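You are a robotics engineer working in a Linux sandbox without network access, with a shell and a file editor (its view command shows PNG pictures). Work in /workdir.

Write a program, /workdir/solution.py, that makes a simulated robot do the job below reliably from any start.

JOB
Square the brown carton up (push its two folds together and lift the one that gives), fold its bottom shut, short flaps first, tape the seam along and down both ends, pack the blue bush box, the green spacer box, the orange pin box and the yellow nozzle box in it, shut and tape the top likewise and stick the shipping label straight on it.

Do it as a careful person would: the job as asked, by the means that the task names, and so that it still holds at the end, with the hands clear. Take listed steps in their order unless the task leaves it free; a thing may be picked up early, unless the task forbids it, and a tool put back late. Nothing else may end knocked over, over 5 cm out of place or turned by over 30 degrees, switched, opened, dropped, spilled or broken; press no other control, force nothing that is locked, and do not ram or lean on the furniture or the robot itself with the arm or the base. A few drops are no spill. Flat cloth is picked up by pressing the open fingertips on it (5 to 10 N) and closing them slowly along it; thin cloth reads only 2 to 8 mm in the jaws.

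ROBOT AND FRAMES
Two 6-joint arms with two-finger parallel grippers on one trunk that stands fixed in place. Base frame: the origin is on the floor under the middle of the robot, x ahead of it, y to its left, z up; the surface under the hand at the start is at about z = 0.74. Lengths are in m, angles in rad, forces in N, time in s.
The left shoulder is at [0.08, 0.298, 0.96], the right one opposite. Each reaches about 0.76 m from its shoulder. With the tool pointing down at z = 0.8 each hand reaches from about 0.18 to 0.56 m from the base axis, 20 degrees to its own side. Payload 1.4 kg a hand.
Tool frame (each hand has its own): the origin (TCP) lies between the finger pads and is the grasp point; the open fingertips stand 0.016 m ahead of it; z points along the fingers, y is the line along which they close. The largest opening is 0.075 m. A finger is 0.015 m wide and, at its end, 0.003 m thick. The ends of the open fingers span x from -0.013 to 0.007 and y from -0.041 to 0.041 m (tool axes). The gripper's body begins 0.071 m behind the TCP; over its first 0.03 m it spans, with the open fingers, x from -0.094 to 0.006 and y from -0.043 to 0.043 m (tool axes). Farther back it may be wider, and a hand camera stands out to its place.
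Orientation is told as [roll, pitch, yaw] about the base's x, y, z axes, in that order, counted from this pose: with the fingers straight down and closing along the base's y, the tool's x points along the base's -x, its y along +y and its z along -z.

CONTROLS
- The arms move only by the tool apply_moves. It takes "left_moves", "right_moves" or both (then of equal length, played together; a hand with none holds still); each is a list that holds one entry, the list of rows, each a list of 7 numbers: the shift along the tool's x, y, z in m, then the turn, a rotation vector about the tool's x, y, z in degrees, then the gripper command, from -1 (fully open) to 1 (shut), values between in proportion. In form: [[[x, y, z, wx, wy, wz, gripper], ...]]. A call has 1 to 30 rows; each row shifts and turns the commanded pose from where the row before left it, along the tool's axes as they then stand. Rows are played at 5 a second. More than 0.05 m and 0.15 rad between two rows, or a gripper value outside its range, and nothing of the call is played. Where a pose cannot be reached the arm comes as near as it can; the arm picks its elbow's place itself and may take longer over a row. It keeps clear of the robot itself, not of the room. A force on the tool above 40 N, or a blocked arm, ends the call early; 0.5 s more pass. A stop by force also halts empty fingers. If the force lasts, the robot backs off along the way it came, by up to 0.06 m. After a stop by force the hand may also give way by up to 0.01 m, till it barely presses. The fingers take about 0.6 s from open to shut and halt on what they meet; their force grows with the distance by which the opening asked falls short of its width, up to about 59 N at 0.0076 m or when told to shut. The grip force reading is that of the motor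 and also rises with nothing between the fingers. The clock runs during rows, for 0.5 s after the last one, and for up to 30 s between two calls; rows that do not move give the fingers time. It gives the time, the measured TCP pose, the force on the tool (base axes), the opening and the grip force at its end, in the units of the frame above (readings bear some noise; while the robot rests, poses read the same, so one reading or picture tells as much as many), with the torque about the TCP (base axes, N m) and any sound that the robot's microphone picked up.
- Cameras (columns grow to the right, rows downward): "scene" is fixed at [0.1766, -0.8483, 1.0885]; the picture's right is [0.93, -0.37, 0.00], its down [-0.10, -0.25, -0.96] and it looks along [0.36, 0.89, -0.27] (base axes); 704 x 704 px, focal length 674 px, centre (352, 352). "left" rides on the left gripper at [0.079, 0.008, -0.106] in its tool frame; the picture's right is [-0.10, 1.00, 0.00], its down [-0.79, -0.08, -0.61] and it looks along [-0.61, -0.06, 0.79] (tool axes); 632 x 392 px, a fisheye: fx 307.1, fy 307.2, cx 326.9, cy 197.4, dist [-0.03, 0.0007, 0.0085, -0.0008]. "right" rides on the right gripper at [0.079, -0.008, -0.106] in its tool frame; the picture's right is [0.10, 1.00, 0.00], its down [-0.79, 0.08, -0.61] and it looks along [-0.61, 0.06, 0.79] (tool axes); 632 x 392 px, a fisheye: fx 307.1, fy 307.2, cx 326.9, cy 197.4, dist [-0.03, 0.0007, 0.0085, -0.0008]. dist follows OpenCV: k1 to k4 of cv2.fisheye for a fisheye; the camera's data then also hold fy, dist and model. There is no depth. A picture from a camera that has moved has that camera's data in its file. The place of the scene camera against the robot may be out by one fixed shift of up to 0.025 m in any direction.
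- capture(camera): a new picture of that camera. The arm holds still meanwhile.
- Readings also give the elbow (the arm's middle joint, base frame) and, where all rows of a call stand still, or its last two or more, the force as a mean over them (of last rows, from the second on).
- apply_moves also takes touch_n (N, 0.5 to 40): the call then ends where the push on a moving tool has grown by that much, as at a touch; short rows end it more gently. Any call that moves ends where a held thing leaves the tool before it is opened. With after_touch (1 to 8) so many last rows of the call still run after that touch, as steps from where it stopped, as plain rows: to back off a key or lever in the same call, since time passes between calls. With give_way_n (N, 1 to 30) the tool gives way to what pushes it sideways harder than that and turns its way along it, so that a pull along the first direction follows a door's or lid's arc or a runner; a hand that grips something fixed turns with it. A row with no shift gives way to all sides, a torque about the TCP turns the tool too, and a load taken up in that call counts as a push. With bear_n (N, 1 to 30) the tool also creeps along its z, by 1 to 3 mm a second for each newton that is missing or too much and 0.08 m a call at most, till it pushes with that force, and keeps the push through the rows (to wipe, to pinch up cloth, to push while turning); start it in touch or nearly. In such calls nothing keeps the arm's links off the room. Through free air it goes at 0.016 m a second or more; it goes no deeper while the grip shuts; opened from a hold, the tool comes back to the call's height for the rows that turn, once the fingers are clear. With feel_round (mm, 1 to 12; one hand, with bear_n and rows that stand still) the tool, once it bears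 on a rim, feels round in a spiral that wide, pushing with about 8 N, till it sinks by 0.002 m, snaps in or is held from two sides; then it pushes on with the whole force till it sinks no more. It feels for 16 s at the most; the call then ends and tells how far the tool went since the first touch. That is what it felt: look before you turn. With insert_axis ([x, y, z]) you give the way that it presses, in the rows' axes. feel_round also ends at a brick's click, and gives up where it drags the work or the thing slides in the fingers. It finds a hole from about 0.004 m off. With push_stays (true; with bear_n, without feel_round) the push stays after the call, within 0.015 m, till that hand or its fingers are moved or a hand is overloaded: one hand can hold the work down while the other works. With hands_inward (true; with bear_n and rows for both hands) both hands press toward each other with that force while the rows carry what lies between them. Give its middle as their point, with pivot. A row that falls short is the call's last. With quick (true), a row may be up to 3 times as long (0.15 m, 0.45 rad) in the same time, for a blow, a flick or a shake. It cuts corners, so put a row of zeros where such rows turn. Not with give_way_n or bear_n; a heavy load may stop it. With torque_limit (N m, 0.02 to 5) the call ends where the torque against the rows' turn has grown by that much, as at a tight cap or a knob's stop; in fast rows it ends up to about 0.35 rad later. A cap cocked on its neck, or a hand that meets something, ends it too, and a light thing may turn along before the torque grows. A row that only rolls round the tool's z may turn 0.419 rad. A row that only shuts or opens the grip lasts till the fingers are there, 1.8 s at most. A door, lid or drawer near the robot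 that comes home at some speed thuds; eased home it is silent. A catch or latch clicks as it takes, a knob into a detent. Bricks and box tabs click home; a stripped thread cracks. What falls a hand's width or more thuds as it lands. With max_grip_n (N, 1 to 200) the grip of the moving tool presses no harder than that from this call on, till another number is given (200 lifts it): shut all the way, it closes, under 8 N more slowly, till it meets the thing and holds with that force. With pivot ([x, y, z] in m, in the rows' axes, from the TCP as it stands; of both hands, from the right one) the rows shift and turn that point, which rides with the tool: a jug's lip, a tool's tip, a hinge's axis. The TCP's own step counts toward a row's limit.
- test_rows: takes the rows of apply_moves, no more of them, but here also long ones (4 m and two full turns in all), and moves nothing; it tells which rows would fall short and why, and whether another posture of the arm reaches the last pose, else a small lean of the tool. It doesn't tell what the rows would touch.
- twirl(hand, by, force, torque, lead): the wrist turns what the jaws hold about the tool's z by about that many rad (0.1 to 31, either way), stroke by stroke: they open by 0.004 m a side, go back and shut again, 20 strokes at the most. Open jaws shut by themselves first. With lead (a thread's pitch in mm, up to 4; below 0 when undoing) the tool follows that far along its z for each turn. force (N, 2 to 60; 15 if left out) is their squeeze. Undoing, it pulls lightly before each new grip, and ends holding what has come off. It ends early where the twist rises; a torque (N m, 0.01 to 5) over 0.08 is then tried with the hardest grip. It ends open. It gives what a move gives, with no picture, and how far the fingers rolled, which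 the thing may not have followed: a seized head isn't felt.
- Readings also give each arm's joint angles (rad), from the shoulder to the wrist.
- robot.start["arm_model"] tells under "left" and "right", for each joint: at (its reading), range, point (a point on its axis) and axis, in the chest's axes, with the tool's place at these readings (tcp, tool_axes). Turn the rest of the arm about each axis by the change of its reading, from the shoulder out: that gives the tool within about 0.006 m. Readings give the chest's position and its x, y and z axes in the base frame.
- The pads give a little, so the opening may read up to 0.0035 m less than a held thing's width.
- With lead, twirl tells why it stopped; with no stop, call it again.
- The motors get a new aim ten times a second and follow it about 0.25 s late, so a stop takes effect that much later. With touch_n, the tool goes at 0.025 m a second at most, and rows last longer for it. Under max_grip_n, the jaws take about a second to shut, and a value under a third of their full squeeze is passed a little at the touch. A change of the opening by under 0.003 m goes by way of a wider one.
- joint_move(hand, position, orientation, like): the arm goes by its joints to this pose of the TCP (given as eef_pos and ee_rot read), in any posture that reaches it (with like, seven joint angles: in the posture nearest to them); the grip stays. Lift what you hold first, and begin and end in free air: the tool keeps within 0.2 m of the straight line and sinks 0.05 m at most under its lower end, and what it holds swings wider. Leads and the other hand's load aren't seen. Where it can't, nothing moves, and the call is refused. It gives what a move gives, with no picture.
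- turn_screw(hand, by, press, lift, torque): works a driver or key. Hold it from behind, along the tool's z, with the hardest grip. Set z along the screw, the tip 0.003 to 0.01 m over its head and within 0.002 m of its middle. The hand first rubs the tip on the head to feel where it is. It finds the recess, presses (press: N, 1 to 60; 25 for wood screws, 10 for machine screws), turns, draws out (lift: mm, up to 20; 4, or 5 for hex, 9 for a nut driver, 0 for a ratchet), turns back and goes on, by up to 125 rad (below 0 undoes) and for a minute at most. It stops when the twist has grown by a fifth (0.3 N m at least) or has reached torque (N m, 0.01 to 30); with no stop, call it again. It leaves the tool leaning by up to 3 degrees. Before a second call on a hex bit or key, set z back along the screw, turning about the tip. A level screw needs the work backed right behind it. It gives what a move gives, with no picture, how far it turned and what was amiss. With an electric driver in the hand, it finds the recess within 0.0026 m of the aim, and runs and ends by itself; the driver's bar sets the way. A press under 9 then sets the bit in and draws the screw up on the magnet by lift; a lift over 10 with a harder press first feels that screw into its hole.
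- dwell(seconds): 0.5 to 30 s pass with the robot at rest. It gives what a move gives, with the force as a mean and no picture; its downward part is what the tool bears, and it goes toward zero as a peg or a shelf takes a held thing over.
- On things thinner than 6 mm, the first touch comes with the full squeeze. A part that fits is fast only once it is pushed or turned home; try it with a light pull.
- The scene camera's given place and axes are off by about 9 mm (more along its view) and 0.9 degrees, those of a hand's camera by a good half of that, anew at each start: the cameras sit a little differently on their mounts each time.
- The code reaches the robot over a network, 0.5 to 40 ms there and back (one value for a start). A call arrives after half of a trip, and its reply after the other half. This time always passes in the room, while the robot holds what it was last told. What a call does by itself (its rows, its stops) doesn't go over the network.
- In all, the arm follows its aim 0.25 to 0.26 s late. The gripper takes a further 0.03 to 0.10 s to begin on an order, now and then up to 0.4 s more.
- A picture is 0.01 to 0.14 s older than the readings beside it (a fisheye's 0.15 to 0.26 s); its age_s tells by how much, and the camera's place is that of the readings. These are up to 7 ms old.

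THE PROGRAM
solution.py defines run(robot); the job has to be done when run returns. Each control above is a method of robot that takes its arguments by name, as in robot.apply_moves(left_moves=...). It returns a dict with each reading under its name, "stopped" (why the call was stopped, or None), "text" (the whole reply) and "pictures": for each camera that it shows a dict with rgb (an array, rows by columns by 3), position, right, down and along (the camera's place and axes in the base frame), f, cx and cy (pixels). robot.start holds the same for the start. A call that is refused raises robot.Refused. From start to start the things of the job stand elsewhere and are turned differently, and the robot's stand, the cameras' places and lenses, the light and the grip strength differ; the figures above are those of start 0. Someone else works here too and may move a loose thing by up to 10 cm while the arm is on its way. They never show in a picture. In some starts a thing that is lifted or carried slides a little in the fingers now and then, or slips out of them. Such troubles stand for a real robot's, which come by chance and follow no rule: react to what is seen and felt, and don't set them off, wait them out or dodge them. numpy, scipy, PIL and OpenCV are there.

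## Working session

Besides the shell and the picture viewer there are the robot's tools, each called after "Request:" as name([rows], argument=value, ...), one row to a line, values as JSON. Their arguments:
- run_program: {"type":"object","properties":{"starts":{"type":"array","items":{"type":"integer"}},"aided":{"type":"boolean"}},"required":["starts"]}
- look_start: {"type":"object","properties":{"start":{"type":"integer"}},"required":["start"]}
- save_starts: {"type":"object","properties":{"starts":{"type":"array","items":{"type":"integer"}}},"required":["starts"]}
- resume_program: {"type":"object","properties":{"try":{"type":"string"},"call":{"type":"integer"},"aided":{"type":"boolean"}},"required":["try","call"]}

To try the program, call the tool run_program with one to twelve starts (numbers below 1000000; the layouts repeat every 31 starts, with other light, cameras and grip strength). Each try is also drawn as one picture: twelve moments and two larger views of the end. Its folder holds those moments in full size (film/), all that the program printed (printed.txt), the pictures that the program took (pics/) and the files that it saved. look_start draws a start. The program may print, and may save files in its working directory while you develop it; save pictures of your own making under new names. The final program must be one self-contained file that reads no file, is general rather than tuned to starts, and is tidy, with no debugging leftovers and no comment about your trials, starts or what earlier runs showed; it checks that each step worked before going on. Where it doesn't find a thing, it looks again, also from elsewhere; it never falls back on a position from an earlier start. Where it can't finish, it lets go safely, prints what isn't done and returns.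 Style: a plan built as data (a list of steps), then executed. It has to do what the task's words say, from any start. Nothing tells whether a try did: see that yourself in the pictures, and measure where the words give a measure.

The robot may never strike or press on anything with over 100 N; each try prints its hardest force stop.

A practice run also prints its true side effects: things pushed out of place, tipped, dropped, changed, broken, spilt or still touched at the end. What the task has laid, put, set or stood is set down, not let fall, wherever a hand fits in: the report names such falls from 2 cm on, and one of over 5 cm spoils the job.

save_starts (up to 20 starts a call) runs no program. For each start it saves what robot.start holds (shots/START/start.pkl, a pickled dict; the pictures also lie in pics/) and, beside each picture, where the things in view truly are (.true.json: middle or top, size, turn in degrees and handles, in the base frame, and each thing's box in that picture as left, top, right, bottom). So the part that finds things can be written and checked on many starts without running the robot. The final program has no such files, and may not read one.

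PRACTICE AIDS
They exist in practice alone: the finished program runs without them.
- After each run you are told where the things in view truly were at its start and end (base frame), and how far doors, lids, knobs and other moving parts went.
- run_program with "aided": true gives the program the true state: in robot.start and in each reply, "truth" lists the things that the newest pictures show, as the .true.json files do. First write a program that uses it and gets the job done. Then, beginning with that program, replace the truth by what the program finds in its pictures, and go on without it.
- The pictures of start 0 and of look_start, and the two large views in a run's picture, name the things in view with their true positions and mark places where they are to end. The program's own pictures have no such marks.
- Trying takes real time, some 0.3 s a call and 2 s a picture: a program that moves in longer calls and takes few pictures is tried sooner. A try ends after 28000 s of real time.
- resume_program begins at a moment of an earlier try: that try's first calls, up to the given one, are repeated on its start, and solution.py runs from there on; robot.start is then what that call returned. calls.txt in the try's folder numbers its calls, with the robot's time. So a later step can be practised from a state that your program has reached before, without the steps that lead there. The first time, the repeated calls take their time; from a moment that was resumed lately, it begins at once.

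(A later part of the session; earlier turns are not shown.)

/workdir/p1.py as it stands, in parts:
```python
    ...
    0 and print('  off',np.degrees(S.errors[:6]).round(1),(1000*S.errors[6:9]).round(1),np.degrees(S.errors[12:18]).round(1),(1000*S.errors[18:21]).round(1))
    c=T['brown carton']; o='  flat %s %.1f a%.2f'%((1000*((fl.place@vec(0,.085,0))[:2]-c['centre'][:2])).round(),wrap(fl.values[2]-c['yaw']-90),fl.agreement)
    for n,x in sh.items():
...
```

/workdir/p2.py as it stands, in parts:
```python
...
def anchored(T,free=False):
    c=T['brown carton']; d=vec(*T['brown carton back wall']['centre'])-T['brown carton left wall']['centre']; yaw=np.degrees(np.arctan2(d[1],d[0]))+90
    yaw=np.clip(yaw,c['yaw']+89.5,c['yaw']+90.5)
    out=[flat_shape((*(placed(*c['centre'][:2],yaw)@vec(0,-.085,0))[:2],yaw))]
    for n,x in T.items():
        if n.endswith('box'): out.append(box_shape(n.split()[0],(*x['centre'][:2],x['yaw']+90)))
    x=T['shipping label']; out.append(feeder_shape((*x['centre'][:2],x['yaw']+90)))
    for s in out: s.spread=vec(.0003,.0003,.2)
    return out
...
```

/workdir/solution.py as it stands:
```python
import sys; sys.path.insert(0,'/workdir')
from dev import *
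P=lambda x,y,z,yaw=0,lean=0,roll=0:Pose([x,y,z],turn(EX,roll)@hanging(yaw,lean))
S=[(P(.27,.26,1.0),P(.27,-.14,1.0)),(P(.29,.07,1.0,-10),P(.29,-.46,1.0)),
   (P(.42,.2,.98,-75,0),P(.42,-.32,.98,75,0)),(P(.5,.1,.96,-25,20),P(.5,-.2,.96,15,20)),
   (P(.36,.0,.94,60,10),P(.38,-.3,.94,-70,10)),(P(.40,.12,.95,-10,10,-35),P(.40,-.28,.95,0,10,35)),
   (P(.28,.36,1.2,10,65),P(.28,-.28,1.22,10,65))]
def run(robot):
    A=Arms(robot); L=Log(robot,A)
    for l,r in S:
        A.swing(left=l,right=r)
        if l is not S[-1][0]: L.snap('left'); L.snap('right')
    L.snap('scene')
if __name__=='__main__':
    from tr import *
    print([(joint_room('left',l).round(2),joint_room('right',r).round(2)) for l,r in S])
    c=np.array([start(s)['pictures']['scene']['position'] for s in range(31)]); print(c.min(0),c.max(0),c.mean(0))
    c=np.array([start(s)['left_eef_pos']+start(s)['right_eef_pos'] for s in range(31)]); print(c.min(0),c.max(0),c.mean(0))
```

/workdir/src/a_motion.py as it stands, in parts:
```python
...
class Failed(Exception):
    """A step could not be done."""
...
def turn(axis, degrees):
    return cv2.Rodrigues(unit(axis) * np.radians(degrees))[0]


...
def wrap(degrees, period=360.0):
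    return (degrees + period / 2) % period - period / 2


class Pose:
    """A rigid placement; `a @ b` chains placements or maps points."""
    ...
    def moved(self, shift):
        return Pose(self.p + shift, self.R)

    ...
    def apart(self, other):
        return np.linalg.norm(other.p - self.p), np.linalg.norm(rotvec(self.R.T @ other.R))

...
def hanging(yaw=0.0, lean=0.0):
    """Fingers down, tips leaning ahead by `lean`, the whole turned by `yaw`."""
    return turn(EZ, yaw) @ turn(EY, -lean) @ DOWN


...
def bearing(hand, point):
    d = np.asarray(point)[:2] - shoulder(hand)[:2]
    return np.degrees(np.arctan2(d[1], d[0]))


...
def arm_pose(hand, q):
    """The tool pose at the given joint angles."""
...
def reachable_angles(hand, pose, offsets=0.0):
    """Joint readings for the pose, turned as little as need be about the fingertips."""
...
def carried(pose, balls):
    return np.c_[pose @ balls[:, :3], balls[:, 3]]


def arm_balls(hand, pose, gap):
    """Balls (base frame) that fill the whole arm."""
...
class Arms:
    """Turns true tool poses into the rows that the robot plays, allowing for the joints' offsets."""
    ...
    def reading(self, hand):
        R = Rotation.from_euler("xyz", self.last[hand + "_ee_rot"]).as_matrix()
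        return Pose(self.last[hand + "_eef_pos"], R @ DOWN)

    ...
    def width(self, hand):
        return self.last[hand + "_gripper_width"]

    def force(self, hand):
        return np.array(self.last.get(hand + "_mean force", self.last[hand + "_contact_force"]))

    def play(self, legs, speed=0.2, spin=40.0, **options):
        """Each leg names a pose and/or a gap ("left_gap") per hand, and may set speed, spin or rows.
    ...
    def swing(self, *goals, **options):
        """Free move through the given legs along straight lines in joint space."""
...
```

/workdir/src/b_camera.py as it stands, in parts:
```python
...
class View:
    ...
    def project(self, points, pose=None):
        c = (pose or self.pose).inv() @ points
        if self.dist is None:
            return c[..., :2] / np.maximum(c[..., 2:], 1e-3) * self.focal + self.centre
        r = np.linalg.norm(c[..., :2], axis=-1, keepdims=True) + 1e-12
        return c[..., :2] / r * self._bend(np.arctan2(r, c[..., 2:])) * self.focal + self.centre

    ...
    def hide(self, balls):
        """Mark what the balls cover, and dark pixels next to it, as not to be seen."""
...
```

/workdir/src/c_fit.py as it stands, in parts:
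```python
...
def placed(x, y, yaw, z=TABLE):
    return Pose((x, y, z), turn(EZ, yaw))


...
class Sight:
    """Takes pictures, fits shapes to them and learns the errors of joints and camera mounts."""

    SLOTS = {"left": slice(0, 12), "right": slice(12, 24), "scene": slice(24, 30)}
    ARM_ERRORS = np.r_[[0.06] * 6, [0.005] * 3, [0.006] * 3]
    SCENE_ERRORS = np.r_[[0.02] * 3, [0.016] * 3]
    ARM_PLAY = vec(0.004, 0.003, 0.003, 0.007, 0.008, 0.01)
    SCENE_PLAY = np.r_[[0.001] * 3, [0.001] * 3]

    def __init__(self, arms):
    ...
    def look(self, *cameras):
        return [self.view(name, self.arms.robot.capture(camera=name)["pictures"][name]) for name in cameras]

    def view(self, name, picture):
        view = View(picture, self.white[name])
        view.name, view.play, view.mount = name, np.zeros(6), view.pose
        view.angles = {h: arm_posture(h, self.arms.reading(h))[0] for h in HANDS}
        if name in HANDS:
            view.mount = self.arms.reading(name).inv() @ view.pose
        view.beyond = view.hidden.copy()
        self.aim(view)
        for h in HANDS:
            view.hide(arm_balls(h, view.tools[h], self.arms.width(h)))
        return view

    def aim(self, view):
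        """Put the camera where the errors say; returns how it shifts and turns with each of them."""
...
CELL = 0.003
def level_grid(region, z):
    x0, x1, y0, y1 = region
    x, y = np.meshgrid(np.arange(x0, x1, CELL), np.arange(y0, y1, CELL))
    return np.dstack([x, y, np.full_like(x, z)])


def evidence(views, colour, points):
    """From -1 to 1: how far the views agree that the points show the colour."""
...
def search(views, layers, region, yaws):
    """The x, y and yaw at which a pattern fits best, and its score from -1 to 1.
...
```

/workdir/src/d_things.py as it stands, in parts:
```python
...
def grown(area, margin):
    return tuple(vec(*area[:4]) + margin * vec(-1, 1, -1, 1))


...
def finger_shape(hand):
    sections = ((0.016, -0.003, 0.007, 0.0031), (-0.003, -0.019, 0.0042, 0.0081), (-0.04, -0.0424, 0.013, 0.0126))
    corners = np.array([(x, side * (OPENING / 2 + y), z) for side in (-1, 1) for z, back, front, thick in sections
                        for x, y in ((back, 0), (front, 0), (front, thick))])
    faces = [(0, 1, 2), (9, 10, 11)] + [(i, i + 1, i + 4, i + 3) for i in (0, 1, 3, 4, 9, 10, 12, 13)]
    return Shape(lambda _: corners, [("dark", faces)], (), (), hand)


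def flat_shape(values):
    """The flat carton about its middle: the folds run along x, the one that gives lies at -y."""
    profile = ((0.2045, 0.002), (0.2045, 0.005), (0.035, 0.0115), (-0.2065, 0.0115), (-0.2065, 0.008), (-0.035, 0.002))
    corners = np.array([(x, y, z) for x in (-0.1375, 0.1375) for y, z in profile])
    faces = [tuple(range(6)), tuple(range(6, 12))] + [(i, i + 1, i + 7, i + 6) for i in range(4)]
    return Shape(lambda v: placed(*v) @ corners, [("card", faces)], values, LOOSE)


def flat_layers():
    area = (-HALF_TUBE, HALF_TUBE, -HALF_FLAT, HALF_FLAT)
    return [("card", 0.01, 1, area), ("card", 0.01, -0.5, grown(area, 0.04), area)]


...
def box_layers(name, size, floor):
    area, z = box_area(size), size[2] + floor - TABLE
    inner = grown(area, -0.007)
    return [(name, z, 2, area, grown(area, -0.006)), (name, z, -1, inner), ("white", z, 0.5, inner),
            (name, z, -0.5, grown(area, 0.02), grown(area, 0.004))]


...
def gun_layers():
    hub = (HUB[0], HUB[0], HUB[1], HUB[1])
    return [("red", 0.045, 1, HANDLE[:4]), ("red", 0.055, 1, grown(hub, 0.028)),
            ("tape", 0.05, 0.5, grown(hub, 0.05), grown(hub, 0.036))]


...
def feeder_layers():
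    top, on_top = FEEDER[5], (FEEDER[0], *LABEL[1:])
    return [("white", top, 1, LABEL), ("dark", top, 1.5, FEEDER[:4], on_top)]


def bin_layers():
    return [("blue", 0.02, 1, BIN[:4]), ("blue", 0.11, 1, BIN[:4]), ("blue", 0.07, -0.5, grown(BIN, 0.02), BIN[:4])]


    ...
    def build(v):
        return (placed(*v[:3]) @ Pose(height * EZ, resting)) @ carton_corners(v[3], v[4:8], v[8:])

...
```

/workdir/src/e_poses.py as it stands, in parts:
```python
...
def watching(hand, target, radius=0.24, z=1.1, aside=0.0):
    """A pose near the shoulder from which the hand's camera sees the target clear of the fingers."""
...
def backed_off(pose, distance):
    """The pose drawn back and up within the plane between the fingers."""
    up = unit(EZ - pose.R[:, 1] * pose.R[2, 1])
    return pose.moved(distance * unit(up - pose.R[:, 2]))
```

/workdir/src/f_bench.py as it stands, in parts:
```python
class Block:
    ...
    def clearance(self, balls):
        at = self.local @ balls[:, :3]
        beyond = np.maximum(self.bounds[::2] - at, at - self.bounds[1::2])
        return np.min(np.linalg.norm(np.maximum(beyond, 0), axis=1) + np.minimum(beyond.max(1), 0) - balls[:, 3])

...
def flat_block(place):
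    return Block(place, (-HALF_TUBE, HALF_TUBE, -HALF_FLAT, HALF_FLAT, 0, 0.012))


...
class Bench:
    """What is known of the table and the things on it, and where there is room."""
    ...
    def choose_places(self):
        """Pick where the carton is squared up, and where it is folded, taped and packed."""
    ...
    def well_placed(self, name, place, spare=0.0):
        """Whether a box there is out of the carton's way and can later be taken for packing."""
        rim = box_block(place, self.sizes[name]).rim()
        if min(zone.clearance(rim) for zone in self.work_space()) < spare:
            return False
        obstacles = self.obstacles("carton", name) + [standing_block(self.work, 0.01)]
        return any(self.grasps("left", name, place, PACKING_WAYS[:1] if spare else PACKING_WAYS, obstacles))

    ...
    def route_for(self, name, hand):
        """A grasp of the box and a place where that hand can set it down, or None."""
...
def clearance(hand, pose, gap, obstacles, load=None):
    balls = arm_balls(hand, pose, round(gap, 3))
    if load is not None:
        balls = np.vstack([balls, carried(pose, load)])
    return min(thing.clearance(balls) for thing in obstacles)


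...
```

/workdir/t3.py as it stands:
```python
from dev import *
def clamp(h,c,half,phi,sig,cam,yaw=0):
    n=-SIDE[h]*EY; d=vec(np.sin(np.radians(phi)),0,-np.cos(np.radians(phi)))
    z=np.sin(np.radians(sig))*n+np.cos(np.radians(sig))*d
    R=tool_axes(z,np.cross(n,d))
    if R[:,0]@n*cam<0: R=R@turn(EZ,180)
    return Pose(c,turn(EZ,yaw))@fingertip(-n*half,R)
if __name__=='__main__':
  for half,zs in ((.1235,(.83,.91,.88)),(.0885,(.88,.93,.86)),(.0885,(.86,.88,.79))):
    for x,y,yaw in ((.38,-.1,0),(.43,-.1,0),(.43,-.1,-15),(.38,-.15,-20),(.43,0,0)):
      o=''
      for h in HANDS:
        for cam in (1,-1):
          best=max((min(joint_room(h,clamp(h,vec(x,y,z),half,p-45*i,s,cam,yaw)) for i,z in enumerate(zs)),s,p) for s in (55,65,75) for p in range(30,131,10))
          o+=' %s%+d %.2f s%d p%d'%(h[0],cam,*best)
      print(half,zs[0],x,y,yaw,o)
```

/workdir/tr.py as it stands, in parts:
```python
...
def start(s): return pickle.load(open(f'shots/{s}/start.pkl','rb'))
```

```bash
cd /workdir; for r in 034 035 036 037 038; do echo "=== $r"; cat runs/${r}_*/solution.py; done; cat tr.py
```

```text
=== 034
import sys; sys.path.insert(0,'/workdir')
from g import *
def run(robot):
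    A=Arms(robot); L=Log(robot,A); A.gap['right']=0
    A.aim['right']=(Pose([.385,-.489,.769],turn(EZ,10))@gr).moved([0,0,.2])
    K=true_carton(A)
    A.swing(right=roll(K,.15,.08,40,y=-.2)); A.swing(right=roll(K,.18,.03,15)); gs(A,K)
    A.go('right',roll(K,.165,-.05,8),speed=.08); gs(A,K); L.snap('scene')
    A.go('right',roll(K,.133,-.05,5),roll(K,.135,-.05,5,(-5,0,0)),speed=.04); gs(A,K); L.carton(); L.snap('scene'); L.snap('right')
    A.go('right',roll(K,.135,.0,8,(-5,0,0)),speed=.04); gs(A,K); L.snap('scene')
    A.go('right',roll(K,.131,.014,12,(-4,0,-4)),roll(K,.12,.018,15,(0,0,-6)),roll(K,.05,.018,20,(0,0,-6)),speed=.04); gs(A,K); L.carton(); L.snap('scene'); L.snap('right')
=== 035
import sys; sys.path.insert(0,'/workdir')
from g import *
def run(robot):
    A=Arms(robot); L=Log(robot,A); A.gap['right']=0
    K=Pose([.403,-.133,.923],turn(EZ,-8)); A.aim['right']=roll(K,.135,.0,8,(-5,0,0))
    A.go('right',roll(K,.137,.02,10),roll(K,.135,.04,12),speed=.04); gs(A,K); L.snap('scene')
    A.go('right',roll(K,.11,.04,15),speed=.04); gs(A,K); L.snap('scene')
    A.go('right',roll(K,.10,.018,15,(0,0,-6)),speed=.04); gs(A,K); 
    A.go('right',roll(K,.04,.018,15,(0,0,-6)),speed=.04); gs(A,K); L.carton(); L.snap('scene')
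    A.go('right',roll(K,-.02,.018,10,(0,0,-6)),speed=.04); gs(A,K); L.carton(); L.snap('scene'); L.snap('right');L.snap('left')
=== 036
import sys; sys.path.insert(0,'/workdir')
from g import *
def rl(K,u,z,tilt,F=(0,0,0),hd=188):
    g=K@gun([u,-.004,z],hd,tilt); W=vec(0,0,5.)
    return loaded('right',g@gr,K.R@vec(*F)+W,g@ROL,np.cross(g@COM-g@ROL,W))
def run(robot):
    A=Arms(robot); L=Log(robot,A); A.gap['right']=0
    K=Pose([.403,-.133,.923],turn(EZ,-8)); A.aim['right']=roll(K,-.02,.018,10,(0,0,-6)); A.aim['left']=loaded('left',strad(Pose([.403,-.134,.923],K.R),.003),vec(0,0,-14))
    hold=lambda z:K@fingertip(vec(0,.06,z),hanging(-60,50))
    A.go('left',strad(K,.003),strad(K,.05)); L.carton()
    A.go('left',strad(K,.05,y=.1),hold(.05).moved([0,.04,0]),hold(.003),loaded('left',hold(.003),vec(0,0,-12)),gap=0,speed=.12); L.carton()
    A.go('right',rl(K,-.07,.018,25,(-3,0,-6),184),rl(K,-.118,.018,40,(-3,0,-6)),speed=.05); gs(A,K); L.snap('scene')
    A.go('right',rl(K,-.125,.022,42,(-3,0,0)),rl(K,-.155,.02,42,(-3,0,0)),speed=.05); gs(A,K)
    A.go('right',rl(K,-.15,-.015,44),rl(K,-.135,-.015,44,(4,0,0)),speed=.05); gs(A,K); L.snap('scene')
    A.go('right',rl(K,-.135,-.065,44,(4,0,-3)),speed=.05); gs(A,K); L.snap('scene');L.carton()
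    for t in (30,15,0):
        A.go('right',rl(K,-.135-(44-t)*.0003,-.07,t,(4,0,-3)),speed=.05); gs(A,K,str(t)); L.snap('scene')
    A.go('right',rl(K,-.19,-.07,0),speed=.05); gs(A,K); L.snap('scene');L.carton()
=== 037
import sys; sys.path.insert(0,'/workdir')
from g import *
def rl(K,u,z,tilt,F=(0,0,0),hd=188):
    g=K@gun([u,-.004,z],hd,tilt); W=vec(0,0,5.)
    return loaded('right',g@gr,K.R@vec(*F)+W,g@ROL,np.cross(g@COM-g@ROL,W))
def run(robot):
    A=Arms(robot); L=Log(robot,A); A.gap['right']=0
    K=Pose([.403,-.133,.923],turn(EZ,-8)); A.aim['right']=roll(K,-.02,.018,10,(0,0,-6)); A.aim['left']=loaded('left',strad(Pose([.403,-.134,.923],K.R),.003),vec(0,0,-14))
    hold=lambda z:K@fingertip(vec(0,.06,z),hanging(-60,50))
    A.go('left',strad(K,.003),strad(K,.05)); gs(A,K)
    A.go('left',strad(K,.05,y=.1),hold(.05).moved([0,.04,0]),hold(.003),loaded('left',hold(.003),vec(0,0,-12)),gap=0,speed=.12); gs(A,K); L.snap('scene')
    a=A.aim['right']; b=rl(K,-.07,.018,25,(-3,0,-6),184)
    for i in range(1,8):
        A.go('right',a.toward(b,i/7),speed=.05); gs(A,K); L.snap('scene')
=== 038
import sys; sys.path.insert(0,'/workdir')
from g import *
def rl(K,u,z,tilt,F=(0,0,0),hd=184,side=0):
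    g=K@gun([u,-.004,z],hd,tilt,side); W=vec(0,0,5.)
    return loaded('right',g@gr,K.R@vec(*F)+W,g@ROL,np.cross(g@COM-g@ROL,W))
def run(robot):
    A=Arms(robot); L=Log(robot,A); A.gap['right']=0
    K=Pose([.403,-.133,.923],turn(EZ,-8)); A.aim['right']=roll(K,-.02,.018,10,(0,0,-6)); A.aim['left']=loaded('left',strad(Pose([.403,-.134,.923],K.R),.003),vec(0,0,-14))
    hold=lambda z:K@fingertip(vec(0.03,.05,z),hanging(-60,40))
    A.go('left',strad(K,.003),strad(K,.05))
    A.go('left',strad(K,.05,y=.1),hold(.05).moved([0,.04,0]),hold(.03),hold(.003),loaded('left',hold(.003),vec(0,0,-10)),gap=0,speed=.12); gs(A,K)
    for u,F,s in ((-.02,6,0),(-.04,6,0),(-.05,14,0),(-.065,14,0),(-.065,6,-4),(-.08,6,-4),(-.08,6,4),(-.095,6,4)):
        A.go('right',rl(K,u,.018,12,(-2,0,-F),side=s),speed=.05); gs(A,K,str((u,F,s))); L.snap('scene')
import json,pickle,numpy as np
def truth(s):
    seen={}
    for c in ['scene','right','left']:
        t=json.load(open(f'shots/{s}/pics/000_{c}.true.json'))
        for k,v in t.items():
            if isinstance(v,list):
                for x in v: seen[x['name']]=x
    return seen
def start(s): return pickle.load(open(f'shots/{s}/start.pkl','rb'))
```

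```bash
cd /workdir; mkdir -p old2; cp dev.py solution.py p1.py g.py k1.py t3.py old2/
cat > src/g_job.py <<'EOF'


# Place, yaw, lean and roll of the left and the right hand for each pair of survey pictures.
SURVEY = (((0.27, 0.26, 1.0, 0, 0, 0), (0.27, -0.14, 1.0, 0, 0, 0)),
          ((0.29, 0.07, 1.0, -10, 0, 0), (0.32, -0.51, 1.0, 0, 5, 0)),
          ((0.42, 0.2, 0.98, -75, 0, 0), (0.42, -0.32, 0.98, 75, 0, 0)),
          ((0.5, 0.1, 0.96, -25, 20, 0), (0.5, -0.2, 0.96, 15, 20, 0)),
          ((0.36, 0.0, 0.94, 60, 10, 0), (0.38, -0.3, 0.94, -70, 10, 0)),
          ((0.4, 0.12, 0.95, -10, 10, -35), (0.4, -0.28, 0.95, 0, 10, 35)))


def resting(hand):
    return Pose((0.27, 0.33 * SIDE[hand], 1.02), hanging(-15 * SIDE[hand], 15))


def ball_gap(some, others):
    return np.min(np.linalg.norm(some[:, None, :3] - others[:, :3], axis=2) - some[:, None, 3] - others[:, 3])


def steepest(profile, first):
    """Where a profile, sampled from `first` on, rises most."""
    return first + CELL * (np.argmax(np.convolve(profile, np.repeat((1, -1), 8), "valid")) + 7.5)


class Job:
    """The robot with what it knows; moves it through free air and finds things."""

    def __init__(self, robot):
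        self.arms = Arms(robot)
        self.sight = Sight(self.arms)
        self.bench = Bench()
        self.loads = dict.fromkeys(HANDS)

    def balls(self, hand, pose):
        balls = arm_balls(hand, pose, round(max(self.arms.gap[hand], self.arms.width(hand)), 3))
        return balls if self.loads[hand] is None else np.vstack([balls, carried(pose, self.loads[hand])])

    def route(self, hand, goal):
        """The poses by way of which the hand gets to the goal with most room."""
        obstacles, other = self.bench.obstacles(), HANDS[hand == "left"]
        other_arm = self.balls(other, self.arms.aim(other))

        def room(q):
            balls = self.balls(hand, arm_pose(hand, q))
            return np.array([thing.clearance(balls) for thing in obstacles] + [ball_gap(balls, other_arm) - 0.01])

        def lifted(pose, up, back):
            return reachable_angles(hand, pose.moved(up * EZ - back * turn(EZ, bearing(hand, pose.p)) @ EX))

        ways = ((0, 0), (0.06, 0), (0.13, 0.02), (0.05, 0.09), (0.22, 0.05), (0.16, 0.14), (0.32, 0.1))
        stops = [lifted(pose, *way) for pose in (self.arms.aim(hand), goal) for way in ways]
        first, last = 0, len(ways)
        at_ends = [room(stops[first]), room(stops[last])]

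        @lru_cache(maxsize=None)
        def lack(a, b):
            worst = 0.0
            for q in np.linspace(stops[a], stops[b], 2 + int(np.abs(stops[a] - stops[b]).max() / 0.07)):
                wanted = [np.minimum(rooms - 0.002 + 0.05 * np.abs(q - stops[end]).max(), 0.025)
                          for rooms, end in zip(at_ends, (first, last))]
                worst = max(worst, np.max(np.minimum(*wanted) - room(q)))
            return worst

        best = None
        for a, b in sorted(product(range(last), range(last, 2 * last)), key=sum):
            short = max(lack(first, a), lack(a, b), lack(b, last))
            if best is None or short < best[0] - 0.001:
                best = (short, a, b)
            if short < 0.001:
                break
        return [arm_pose(hand, stops[i]) for i in best[1:] if i not in (first, last)] + [goal]

    def travel(self, hand, goal, gap=None):
        legs = [{hand: pose} for pose in self.route(hand, goal)]
        if gap is not None:
            legs[-1][hand + "_gap"] = gap
        return self.arms.swing(*legs)

    def pattern(self, name, floor=TABLE):
        """What to search for: layers, the shape to fit, the yaws to try and the least score."""
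        if name in BOXES:
            size = self.bench.sizes[name]
            return box_layers(name, size, floor), partial(box_shape, name, size, floor), range(0, 180, 12), 0.25
        return {"flat": (flat_layers(), flat_shape, range(-60, 61, 5), 0.4),
                "gun": (gun_layers(), gun_shape, range(-180, 180, 6), 0.25),
                "feeder": (feeder_layers(), feeder_shape, range(-90, 91, 8), 0.2)}[name]

    def spot(self, name, views, near=None):
        """The thing's shape as the views show it, or None."""
        layers, shape_at, yaws, least = self.pattern(name, TABLE if near is None else near.p[2])
        span = 0.13 + 1.42 * max(np.abs(layer[3]).max() for layer in layers)
        region = WORKTOP if near is None else grown(np.repeat(near.p[:2], 2), span)
        values, score = search([v for v in views if v.name in HANDS], layers, region, yaws)
        shape = shape_at(values)
        self.sight.fit(views, [shape])
        return shape if score > least and shape.agreement > 0.35 else None

    def find(self, name, hand, near):
        """Where the thing is: looks from where the hand stands, then from further back."""
        views = []
        for way in (None, (0.24, 1.04, 0), (0.26, 1.1, -25 * SIDE[hand]), (0.28, 1.12, 20 * SIDE[hand])):
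            if way:
                self.travel(hand, watching(hand, near.p, *way))
            views += self.sight.look(hand)
            shape = self.spot(name, views[-1:], near) or (way and self.spot(name, views))
            if shape:
                return placed(*shape.values, near.p[2])
        raise Failed(f"the {name} {'box ' * (name in BOXES)}is not to be seen")


def survey(job):
    """Look the table over, learn how the cameras and joints are off, and find everything."""
    arms, sight, bench = job.arms, job.sight, job.bench
    views = []
    for pair in SURVEY:
        poses = {h: Pose(p[:3], turn(EX, p[5]) @ hanging(*p[3:5])) for h, p in zip(HANDS, pair)}
        arms.swing({**poses, "left_gap": OPENING, "right_gap": OPENING})
        views += sight.look(*HANDS)
    arms.swing({h: resting(h) for h in HANDS})
    scene, fingers = sight.look("scene"), [finger_shape(h) for h in HANDS]
    sight.fit(views, fingers, (30, 15, 6, 3), learn=True)
    values, _ = search(views, flat_layers(), WORKTOP, range(-60, 61, 5))
    sight.fit(views + scene, fingers + [flat_shape(values)], (30, 15, 8, 4), learn=True)
    for view in views + scene:
        sight.hide_arms(view)
    shapes = {name: job.spot(name, views) for name in ("flat", "gun", "feeder", *BOXES)}
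    for hand, y in (("left", 0.3), ("left", 0.05), ("right", -0.55), ("right", -0.25)):
        if not all(shapes.values()):
            arms.swing({hand: watching(hand, vec(0.6, y, TABLE), 0.36, 1.04)})
            views += sight.look(hand)
            arms.swing({hand: resting(hand)})
            shapes = {name: shape or job.spot(name, views[-1:]) or job.spot(name, views) for name, shape in shapes.items()}
    if not all(shapes.values()):
        raise Failed("not found: " + ", ".join(name for name in shapes if not shapes[name]))
    sight.fit(views + scene, fingers + list(shapes.values()), (8, 4, 3), learn=True)
    bench.flat, bench.feeder = shapes["flat"].place, shapes["feeder"].place
    bench.gun = bench.gun_home = shapes["gun"].place
    bench.boxes = {name: shapes[name].place for name in BOXES}
    bench.carton = flat_block(bench.flat)
    bench.bin = placed(*search(views, bin_layers(), WORKTOP, range(-20, 21, 10))[0])
    bench.edge = steepest(evidence(views, "white", level_grid((0.15, 0.45, -0.6, 0.3), TABLE)).mean(0), 0.15)
    strip = level_grid((bench.edge + 0.01, bench.edge + 0.15, 0.25, 0.65), TABLE)
    bench.end = steepest(-evidence(views, "white", strip).mean(1), 0.25)
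    bench.choose_places()
EOF
cat > src/h_boxes.py <<'EOF'


BOX_GRIP = 25


def box_balls(size):
    """Balls that fill a box, about the middle of its underside."""
    radius = min(size[1:]) / 2
    x, y = size[0] / 2 - 0.7 * radius, size[1] / 2 - 0.7 * radius
    return np.array([(a * x, b * y, radius, radius) for a in (-1, 0, 1) for b in (-1, 1)])


def holds_box(job, hand, name):
    return abs(job.arms.width(hand) - job.bench.sizes[name][1] + 0.001) < 0.006


def take_box(job, hand, name, grasp):
    """Grip and lift the box; False where it has been moved meanwhile or does not stay in the fingers."""
    arms, bench = job.arms, job.bench
    pose, gap, hold = grasp
    planned = bench.boxes[name]
    job.travel(hand, backed_off(pose, 0.07), gap)
    seen = job.find(name, hand, planned)
    bench.boxes[name] = seen = placed(*seen.p[:2], planned.yaw + wrap(seen.yaw - planned.yaw, 180), seen.p[2])
    shift, angle = planned.apart(seen)
    if shift > 0.012 or angle > 0.14 or arms.aim(hand).apart(pose)[0] > 0.08:
        return False
    pose = seen @ planned.inv() @ pose
    if not arms.go(hand, backed_off(pose, 0.04), pose, speed=0.1):
        arms.play([{hand + "_gap": 0.0}], max_grip_n=BOX_GRIP)
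    if holds_box(job, hand, name):
        arms.go(hand, pose.moved(0.012 * EZ), backed_off(pose, 0.03).moved(0.012 * EZ), speed=0.1)
    if not holds_box(job, hand, name):
        arms.play([{hand + "_gap": gap, "rows": 3}, {hand: backed_off(pose, 0.07)}])
        return False
    job.loads[hand] = carried(hold.inv(), box_balls(bench.sizes[name]))
    del bench.boxes[name]
    return True


def set_box(job, hand, name, place, hold, way_in):
    """Carry the held box through the poses `way_in` to its place and let go; False where it slips out."""
    arms, bench = job.arms, job.bench
    job.travel(hand, way_in[0])
    if holds_box(job, hand, name):
        arms.go(hand, *way_in[1:], (place @ hold).moved(-0.002 * EZ), speed=0.1)
    arrived = holds_box(job, hand, name)
    bench.boxes[name] = place if arrived else placed(*arms.pose(hand).p[:2], 0)
    job.loads[hand] = None
    arms.play([{hand + "_gap": bench.sizes[name][1] + 0.014, "rows": 3}] + [{hand: pose} for pose in way_in[::-1]] * arrived,
              max_grip_n=200)
    return arrived


def make_room(job):
    """Set aside the boxes that lie where the carton needs room, or where they could not be taken later."""
    bench = job.bench
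    for _ in range(16):
        in_the_way = [name for name in BOXES if not bench.well_placed(name, bench.boxes[name])]
        if not in_the_way:
            return
        routes = ((hand, name, bench.route_for(name, hand)) for hand, name in product(HANDS, in_the_way))
        hand, name, route = next((found for found in routes if found[2]), (None, None, None))
        if not route:
            break
        grasp, place = route
        job.travel(HANDS[hand == "left"], resting(HANDS[hand == "left"]))
        if take_box(job, hand, name, grasp):
            set_box(job, hand, name, place, grasp[2], [backed_off(place @ grasp[2], 0.055)])
    raise Failed("there is no way to clear the boxes away from the carton")
EOF
cat > src/z_plan.py <<'EOF'


PLAN = [
    ("look the table over", survey),
    ("make room for the carton", make_room),
]


def run(robot):
    job = Job(robot)
    for number, (_, step, *details) in enumerate(PLAN):
        try:
            step(job, *details)
        except (Failed, robot.Refused) as trouble:
            print(f"Stopped: {trouble}.")
            print("Not done: " + "; ".join(title for title, *_ in PLAN[number:]) + ".")
            return
    print("Done.")
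EOF
python3 - <<'EOF'
import re
p='/workdir/src/c_fit.py'; s=open(p).read()
s=s.replace("""        view.beyond = view.hidden.copy()
        self.aim(view)
        for h in HANDS:
            view.hide(arm_balls(h, view.tools[h], self.arms.width(h)))
        return view
""","""        view.beyond, view.widths = view.hidden, {h: round(self.arms.width(h), 3) for h in HANDS}
        self.hide_arms(view)
        return view

    def hide_arms(self, view):
        self.aim(view)
        view.hidden = view.beyond.copy()
        for h in HANDS:
            view.hide(arm_balls(h, view.tools[h], view.widths[h]))
""")
open(p,'w').write(s)
EOF
cat > dev.py <<'EOF'
import glob, os, sys, time, pickle, traceback, shutil
SRC=os.environ.get('SRC','/workdir/src')
_text=''
for _f in sorted(glob.glob(SRC+'/*.py')):
    _t=open(_f).read(); _text+=_t; exec(compile(_t, _f, 'exec'))
del run
np.set_printoptions(precision=3,suppress=True,linewidth=170)
mm=lambda v:'['+' '.join('%d'%round(1000*x) for x in np.ravel(v))+']'
rd=lambda v:'['+' '.join('%d'%round(x) for x in np.ravel(v))+']'
def draw(im,v,pts,col=(0,255,0),s=1,closed=False,pose=None):
    pts=np.array(pts,float)
    if closed: pts=np.vstack([pts,pts[:1]])
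    P=np.vstack([np.linspace(a,b,12) for a,b in zip(pts[:-1],pts[1:])])
    uv=(v.project(P,pose)+.5)*s-.5
    cv2.polylines(im,[np.round(np.clip(uv,-5000,5000)*8).astype(np.int32)],False,col,1,cv2.LINE_AA,3)
def canvas(v,s=1): return cv2.resize(np.ascontiguousarray(v.rgb[...,::-1]),None,fx=s,fy=s,interpolation=cv2.INTER_CUBIC)
def overlay(v,shapes,s=1):
    im=canvas(v,s); h=cv2.resize(v.hidden.astype(np.uint8),im.shape[1::-1])>0; im[h]=im[h]*.7
    for sh in shapes:
        if sh.carrier and not len(sh.values) and sh.carrier!=v.name: continue
        C=sh.build(sh.values); C=v.tools[sh.carrier]@C if sh.carrier else C
        for c,F in sh.parts:
            for f in F: draw(im,v,C[list(f)],s=s,closed=True)
    return im
class Proxy:
    def __init__(s,robot): s.robot,s.start,s.Refused,s.n,s.t=robot,robot.start,robot.Refused,0,robot.start['t']; s.T={}; s.now={}; s.job=None; s.note(robot.start); s.log=open('log.txt','w',1)
    def note(s,r):
        s.t=r.get('t',s.t)
        if r.get('truth'): s.now={x['name']:x for x in r['truth']}; s.T.update(s.now)
    def __getattr__(s,name):
        def call(**k):
            r=getattr(s.robot,name)(**k); s.n+=1; s.note(r)
            who=[f for f in traceback.extract_stack()[:-1] if '/src' in f.filename and 'a_motion' not in f.filename and 'c_fit' not in f.filename or f.filename.endswith('solution.py')]
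            o='#%d t%.0f %s'%(s.n,s.t,'>'.join('%s:%d'%(f.name,f.lineno) for f in who[-2:]))
            if name=='capture': r['pictures'][k['camera']]['call']=s.n; s.log.write(o+' '+k['camera']+'\n'); return r
            notes=[l[:130] for l in r['text'].split('\n') if not l.startswith(('left_','right_','t:','chest','stops so')) and 'joints allow' not in l]
            if notes: print('  NOTE',o,*notes)
            for h in HANDS:
                if h+'_moves' in k: o+=' |%s %s F%s w%.1f'%(h[0],mm(r[h+'_eef_pos']),rd(r[h+'_contact_force']),1000*r[h+'_gripper_width'])
            s.log.write(o+' '+carton_text(s.now)+' '.join(notes)+'\n')
            return r
        return call
def carton_text(T):
    o=''
    for n,x in T.items():
        if n=='brown carton inside': o+='in%s y%s '%(mm(x['top']),x['yaw'])
        elif n=='brown carton': o+='c%s t%s '%(mm(x['centre']),x['tilt'])
    return o+' '.join('%s=%.0f'%(''.join(w[0] for w in n.split()[2:]),x['now']) for n,x in sorted(T.items()) if 'now' in x and (abs(x['now'])>2 or 'right wall' in n) and 'left wall' not in n and 'back wall' not in n)
R=None; DRAWN={}
_view=Sight.view
def view(self,name,picture):
    v=_view(self,name,picture); v.call=picture.get('call',0)
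    if R:
        pickle.dump(dict(name=name,pic=picture,T=R.now,last={k:x for k,x in self.arms.last.items() if k not in('pictures','truth')},errors=self.errors,white=self.white),open('v%03d.pkl'%v.call,'wb'))
        DRAWN[v.call]=(v,{})
    return v
Sight.view=view
_fit=Sight.fit
def fit(self,views,shapes,*a,**k):
    _fit(self,views,shapes,*a,**k)
    if R:
        for v in views:
            for sh in shapes: DRAWN.setdefault(v.call,(v,{}))[1][str(sh.parts)[:40]+str(sh.carrier)]=sh
        R.log.write('   fit '+' '.join('%s %s %s a%.2f n%d'%(sh.parts[0][0],mm(sh.values[:2]),np.round(sh.values[2:],3 if sh.carrier else 0).tolist(),sh.agreement,sh.sought) for sh in shapes if len(sh.values))+'\n')
Sight.fit=fit
def flush():
    for c,(v,sh) in DRAWN.items(): cv2.imwrite('o%03d_%s.png'%(c,v.name),overlay(v,sh.values()))
    DRAWN.clear()
def save(job,i):
    a=job.arms; r,l=a.robot,a.last; a.robot=None; a.last={k:x for k,x in l.items() if k not in('pictures','truth')}
    pickle.dump((job,i,R.n,R.T),open('state_%02d_%d_%.1f.pk'%(i,R.n,R.t),'wb')); a.robot,a.last=r,l
def begin(robot,state=None):
    global R
    R=Proxy(robot); i=0
    if robot.start['t']>1:
        best=None
        for f in sorted(glob.glob('/workdir/runs/*/state_*.pk')):
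            if abs(float(f.split('_')[-1][:-3])-robot.start['t'])<8:
                x=pickle.load(open(f,'rb')); e=sum(np.abs(vec(*x[0].arms.last[h+'_eef_pos'])-robot.start[h+'_eef_pos']).sum() for h in HANDS)+.002*abs(float(f.split('_')[-1][:-3])-robot.start['t'])
                if best is None or e<=best[0]: best=(e,f,x)
        job,i,R.n,T=best[2]; R.T={**T,**R.T}; print('from',best[1][14:],'%.4f'%best[0]); job.arms.robot=R; job.arms.last=robot.start
    else: job=Job(R)
    R.job=job; return job,i
def harness(robot,last=99,after=None):
    job,i=begin(robot)
    try:
        for i in range(i,min(last+1,len(PLAN))):
            title,step,*a=PLAN[i]; R.log.write('== %d %s\n'%(i,title)); step(job,*a); flush()
            job.arms.last=R.dwell(seconds=.5); save(job,i+1); print('ok',i,step.__name__,'#%d t%.0f'%(R.n,R.t),report(job,step.__name__))
        if after: after(job,R)
    except Failed as e: print('FAILED',i,'#%d'%R.n,e)
    except Exception: print(traceback.format_exc()[-900:])
    flush()
def report(job,name):
    B=job.bench
    if name=='survey': return 'edge %.2f end %.2f bin%s sq%s %d w%s'%(B.edge,B.end,mm(B.bin.p[:2]),mm(B.squaring.p[:2]),round(B.squaring.yaw),mm(B.work.p[:2]))
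    return carton_text(R.now) if name!='make_room' else ''
def state(run,i):
    return pickle.load(open(glob.glob('/workdir/runs/%s*/state_%02d_*'%(run,i))[0],'rb'))
def loadview(f):
    d=pickle.load(open(f,'rb'))
    class X: start=dict(d['last'],pictures={})
    S=Sight(Arms(X)); S.white=d['white']; S.errors=d['errors']; S.arms.offsets={h:S.errors[S.SLOTS[h]][:6] for h in HANDS}
    return S.view(d['name'],d['pic']),S,d['T']
EOF
cat > solution.py <<'EOF'
import sys; sys.path.insert(0,'/workdir')
from dev import *
def run(robot): harness(robot)
EOF
python3 -c "import dev"
```

```text
(no output)
```

Request:
run_program(starts=[0,1,2], aided=true)

```text
start 0: the program ran to its end; ended at 60 s after 31 calls; force stops 0; side effects: none; picture: runs/044_start0/film.png
truly, at the start (base frame, m): brown carton middle [0.45, -0.045, 0.742], turned -90.0 degrees; blue bush box middle [0.367, 0.144, 0.759], turned -154.0 degrees; brown carton inside top [0.405, -0.045, 0.828], turned -90.0 degrees; green spacer box middle [0.307, 0.296, 0.757], turned -155.0 degrees; orange pin box middle [0.516, 0.154, 0.755], turned 67.0 degrees; yellow nozzle box middle [0.435, 0.281, 0.758], turned -174.0 degrees; shipping label middle [0.62, 0.205, 0.815], turned -90.0 degrees; brown carton front bottom flap middle [0.356, -0.045, 0.742], turned to 0.0 degrees (shut 90.0, open 0.0); brown carton left bottom flap middle [0.36, -0.01, 0.749], turned to 0.0 degrees (shut 90.0, open 0.0); brown carton back bottom flap middle [0.356, -0.215, 0.752], turned to 0.0 degrees (shut 90.0, open 0.0); brown carton left wall middle [0.45, -0.01, 0.749], turned to 2.0 degrees (shut 90.0, open 0.0); brown carton right bottom flap middle [0.36, -0.25, 0.745], turned to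 -0.0 degrees (shut 90.0, open 0.0); brown carton back wall middle [0.45, -0.215, 0.752], turned to 178.0 degrees (shut 90.0, open 0.0); notes bin middle [0.52, 0.415, 0.802], turned -90.0 degrees; brown carton right wall middle [0.45, -0.25, 0.745], turned to 2.0 degrees (shut 90.0, open 0.0); brown carton left top flap middle [0.54, -0.01, 0.749], turned to 0.0 degrees (shut 90.0, open 0.0)
truly, at the end (base frame, m): brown carton middle [0.45, -0.045, 0.742], turned -90.0 degrees; blue bush box middle [0.31, 0.471, 0.759], turned 29.0 degrees; brown carton inside top [0.405, -0.045, 0.828], turned -90.0 degrees; green spacer box middle [0.307, 0.296, 0.757], turned -155.0 degrees; orange pin box middle [0.516, 0.154, 0.755], turned 67.0 degrees; yellow nozzle box middle [0.435, 0.281, 0.758], turned -174.0 degrees; shipping label middle [0.62, 0.205, 0.815], turned -90.0 degrees; notes bin middle [0.52, 0.415, 0.802], turned -90.0 degrees; brown carton right bottom flap middle [0.36, -0.25, 0.745], turned to -0.0 degrees (shut 90.0, open 0.0); brown carton back bottom flap middle [0.356, -0.215, 0.752], turned to 0.0 degrees (shut 90.0, open 0.0); brown carton right wall middle [0.45, -0.25, 0.745], turned to 2.0 degrees (shut 90.0, open 0.0); brown carton back wall middle [0.45, -0.215, 0.752], turned to 178.0 degrees (shut 90.0, open 0.0); red tape gun middle [0.474, -0.456, 0.769], turned 10.0 degrees; brown carton right top flap middle [0.54, -0.25, 0.745], turned to -0.0 degrees (shut 90.0, open 0.0); brown carton back top flap middle [0.544, -0.215, 0.752], turned to 0.0 degrees (shut 90.0, open 0.0); brown carton front bottom flap middle [0.356, -0.045, 0.742], turned to 0.0 degrees (shut 90.0, open 0.0)
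truly, parts that move: brown carton front bottom flap turns from 90 (shut) to 0 (open) degrees: 0 at the start, 0 to 0 on the way, 0 at the end; brown carton left bottom flap turns from 90 (shut) to 0 (open) degrees: 0 at the start, 0 to 0 on the way, 0 at the end; brown carton back bottom flap turns from 90 (shut) to 0 (open) degrees: 0 at the start, 0 to 0 on the way, 0 at the end; brown carton left wall turns from 90 (shut) to 0 (open) degrees: 2 at the start, 2 to 2 on the way, 2 at the end; brown carton right bottom flap turns from 90 (shut) to 0 (open) degrees: -0 at the start, -0 to -0 on the way, -0 at the end; brown carton back wall turns from 90 (shut) to 0 (open) degrees: 178 at the start, 178 to 178 on the way, 178 at the end; brown carton right wall turns from 90 (shut) to 0 (open) degrees: 2 at the start, 2 to 2 on the way, 2 at the end; brown carton left top flap turns from 90 (shut) to 0 (open) degrees: 0 at the start, 0 to 0 on the way, 0 at the end
ok 0 survey #21 t38 edge 0.26 end 0.53 bin[510 425] sq[390 -20] -7 w[390 -120]
FAILED 1 #31 there is no way to clear the boxes away from the carton

start 1: the program ran to its end; ended at 58 s after 31 calls; force stops 0; side effects: none; picture: runs/044_start1/film.png
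truly, at the start (base frame, m): brown carton middle [0.4, -0.095, 0.742], turned -90.0 degrees; blue bush box middle [0.31, 0.274, 0.759], turned 6.0 degrees; brown carton inside top [0.355, -0.095, 0.828], turned -90.0 degrees; green spacer box middle [0.295, 0.195, 0.757], turned -87.0 degrees; orange pin box middle [0.35, 0.132, 0.755], turned 84.0 degrees; yellow nozzle box middle [0.468, 0.174, 0.758], turned -122.0 degrees; shipping label middle [0.57, 0.155, 0.815], turned -90.0 degrees; brown carton left bottom flap middle [0.31, -0.06, 0.749], turned to 0.0 degrees (shut 90.0, open 0.0); brown carton front bottom flap middle [0.306, -0.095, 0.742], turned to 0.0 degrees (shut 90.0, open 0.0); brown carton left wall middle [0.4, -0.06, 0.749], turned to 2.0 degrees (shut 90.0, open 0.0); brown carton back bottom flap middle [0.306, -0.265, 0.752], turned to 0.0 degrees (shut 90.0, open 0.0); brown carton back wall middle [0.4, -0.265, 0.752], turned to 178.0 degrees (shut 90.0, open 0.0); brown carton left top flap middle [0.49, -0.06, 0.749], turned to 0.0 degrees (shut 90.0, open 0.0); brown carton front top flap middle [0.494, -0.095, 0.742], turned to 0.0 degrees (shut 90.0, open 0.0); brown carton right bottom flap middle [0.31, -0.3, 0.745], turned to -0.0 degrees (shut 90.0, open 0.0); notes bin middle [0.47, 0.365, 0.802], turned -90.0 degrees
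truly, at the end (base frame, m): brown carton middle [0.4, -0.095, 0.742], turned -90.0 degrees; blue bush box middle [0.31, 0.273, 0.759], turned 12.0 degrees; brown carton inside top [0.355, -0.095, 0.828], turned -90.0 degrees; green spacer box middle [0.263, 0.431, 0.757], turned -90.0 degrees; orange pin box middle [0.35, 0.132, 0.755], turned 84.0 degrees; yellow nozzle box middle [0.468, 0.174, 0.758], turned -122.0 degrees; shipping label middle [0.57, 0.155, 0.815], turned -90.0 degrees; notes bin middle [0.47, 0.365, 0.802], turned -90.0 degrees; brown carton back bottom flap middle [0.306, -0.265, 0.752], turned to 0.0 degrees (shut 90.0, open 0.0); brown carton right bottom flap middle [0.31, -0.3, 0.745], turned to -0.0 degrees (shut 90.0, open 0.0); brown carton back wall middle [0.4, -0.265, 0.752], turned to 178.0 degrees (shut 90.0, open 0.0); brown carton right wall middle [0.4, -0.3, 0.745], turned to 2.0 degrees (shut 90.0, open 0.0); red tape gun middle [0.424, -0.506, 0.769], turned 10.0 degrees; brown carton back top flap middle [0.494, -0.265, 0.752], turned to 0.0 degrees (shut 90.0, open 0.0); brown carton front bottom flap middle [0.306, -0.095, 0.742], turned to 0.0 degrees (shut 90.0, open 0.0); brown carton left bottom flap middle [0.31, -0.06, 0.749], turned to 0.0 degrees (shut 90.0, open 0.0)
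truly, parts that move: brown carton left bottom flap turns from 90 (shut) to 0 (open) degrees: 0 at the start, 0 to 0 on the way, 0 at the end; brown carton front bottom flap turns from 90 (shut) to 0 (open) degrees: 0 at the start, 0 to 0 on the way, 0 at the end; brown carton left wall turns from 90 (shut) to 0 (open) degrees: 2 at the start, 2 to 2 on the way, 2 at the end; brown carton back bottom flap turns from 90 (shut) to 0 (open) degrees: 0 at the start, 0 to 0 on the way, 0 at the end; brown carton back wall turns from 90 (shut) to 0 (open) degrees: 178 at the start, 178 to 178 on the way, 178 at the end; brown carton left top flap turns from 90 (shut) to 0 (open) degrees: 0 at the start, 0 to 0 on the way, 0 at the end; brown carton front top flap turns from 90 (shut) to 0 (open) degrees: 0 at the start, 0 to 0 on the way, 0 at the end; brown carton right bottom flap turns from 90 (shut) to 0 (open) degrees: -0 at the start, -0 to -0 on the way, -0 at the end
ok 0 survey #21 t37 edge 0.21 end 0.48 bin[468 368] sq[390 -80] -14 w[390 -120]
ok 1 make_room #31 t58

start 2: the program ran to its end; ended at 76 s after 40 calls; force stops 0; side effects: none; picture: runs/044_start2/film.png
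truly, at the start (base frame, m): brown carton middle [0.45, -0.045, 0.742], turned -90.0 degrees; blue bush box middle [0.345, 0.155, 0.759], turned -93.0 degrees; brown carton inside top [0.405, -0.045, 0.828], turned -90.0 degrees; green spacer box middle [0.303, 0.332, 0.757], turned 97.0 degrees; orange pin box middle [0.439, 0.13, 0.755], turned 138.0 degrees; yellow nozzle box middle [0.51, 0.269, 0.758], turned 64.0 degrees; shipping label middle [0.62, 0.205, 0.815], turned -90.0 degrees; brown carton front bottom flap middle [0.356, -0.045, 0.742], turned to 0.0 degrees (shut 90.0, open 0.0); brown carton left bottom flap middle [0.36, -0.01, 0.749], turned to 0.0 degrees (shut 90.0, open 0.0); brown carton back bottom flap middle [0.356, -0.215, 0.752], turned to 0.0 degrees (shut 90.0, open 0.0); brown carton left wall middle [0.45, -0.01, 0.749], turned to 2.0 degrees (shut 90.0, open 0.0); brown carton right bottom flap middle [0.36, -0.25, 0.745], turned to -0.0 degrees (shut 90.0, open 0.0); brown carton back wall middle [0.45, -0.215, 0.752], turned to 178.0 degrees (shut 90.0, open 0.0); brown carton right wall middle [0.45, -0.25, 0.745], turned to 2.0 degrees (shut 90.0, open 0.0); brown carton left top flap middle [0.54, -0.01, 0.749], turned to 0.0 degrees (shut 90.0, open 0.0); brown carton front top flap middle [0.544, -0.045, 0.742], turned to 0.0 degrees (shut 90.0, open 0.0)
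truly, at the end (base frame, m): brown carton middle [0.45, -0.045, 0.742], turned -90.0 degrees; blue bush box middle [0.32, 0.478, 0.759], turned -90.0 degrees; brown carton inside top [0.405, -0.045, 0.828], turned -90.0 degrees; green spacer box middle [0.303, 0.332, 0.757], turned 97.0 degrees; orange pin box middle [0.317, 0.405, 0.755], turned 90.0 degrees; yellow nozzle box middle [0.51, 0.269, 0.758], turned 64.0 degrees; shipping label middle [0.62, 0.205, 0.815], turned -90.0 degrees; notes bin middle [0.52, 0.415, 0.802], turned -90.0 degrees; brown carton right bottom flap middle [0.36, -0.25, 0.745], turned to -0.0 degrees (shut 90.0, open 0.0); brown carton back bottom flap middle [0.356, -0.215, 0.752], turned to 0.0 degrees (shut 90.0, open 0.0); brown carton right wall middle [0.45, -0.25, 0.745], turned to 2.0 degrees (shut 90.0, open 0.0); brown carton back wall middle [0.45, -0.215, 0.752], turned to 178.0 degrees (shut 90.0, open 0.0); red tape gun middle [0.474, -0.456, 0.769], turned 10.0 degrees; label feeder middle [0.646, 0.205, 0.777], turned -90.0 degrees; brown carton right top flap middle [0.54, -0.25, 0.745], turned to -0.0 degrees (shut 90.0, open 0.0); brown carton back top flap middle [0.544, -0.215, 0.752], turned to 0.0 degrees (shut 90.0, open 0.0)
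truly, parts that move: brown carton front bottom flap turns from 90 (shut) to 0 (open) degrees: 0 at the start, 0 to 0 on the way, 0 at the end; brown carton left bottom flap turns from 90 (shut) to 0 (open) degrees: 0 at the start, 0 to 0 on the way, 0 at the end; brown carton back bottom flap turns from 90 (shut) to 0 (open) degrees: 0 at the start, 0 to 0 on the way, 0 at the end; brown carton left wall turns from 90 (shut) to 0 (open) degrees: 2 at the start, 2 to 2 on the way, 2 at the end; brown carton right bottom flap turns from 90 (shut) to 0 (open) degrees: -0 at the start, -0 to -0 on the way, -0 at the end; brown carton back wall turns from 90 (shut) to 0 (open) degrees: 178 at the start, 178 to 178 on the way, 178 at the end; brown carton right wall turns from 90 (shut) to 0 (open) degrees: 2 at the start, 2 to 2 on the way, 2 at the end; brown carton left top flap turns from 90 (shut) to 0 (open) degrees: 0 at the start, 0 to 0 on the way, 0 at the end
ok 0 survey #21 t37 edge 0.26 end 0.53 bin[519 422] sq[390 -20] -7 w[390 -120]
ok 1 make_room #40 t76
```

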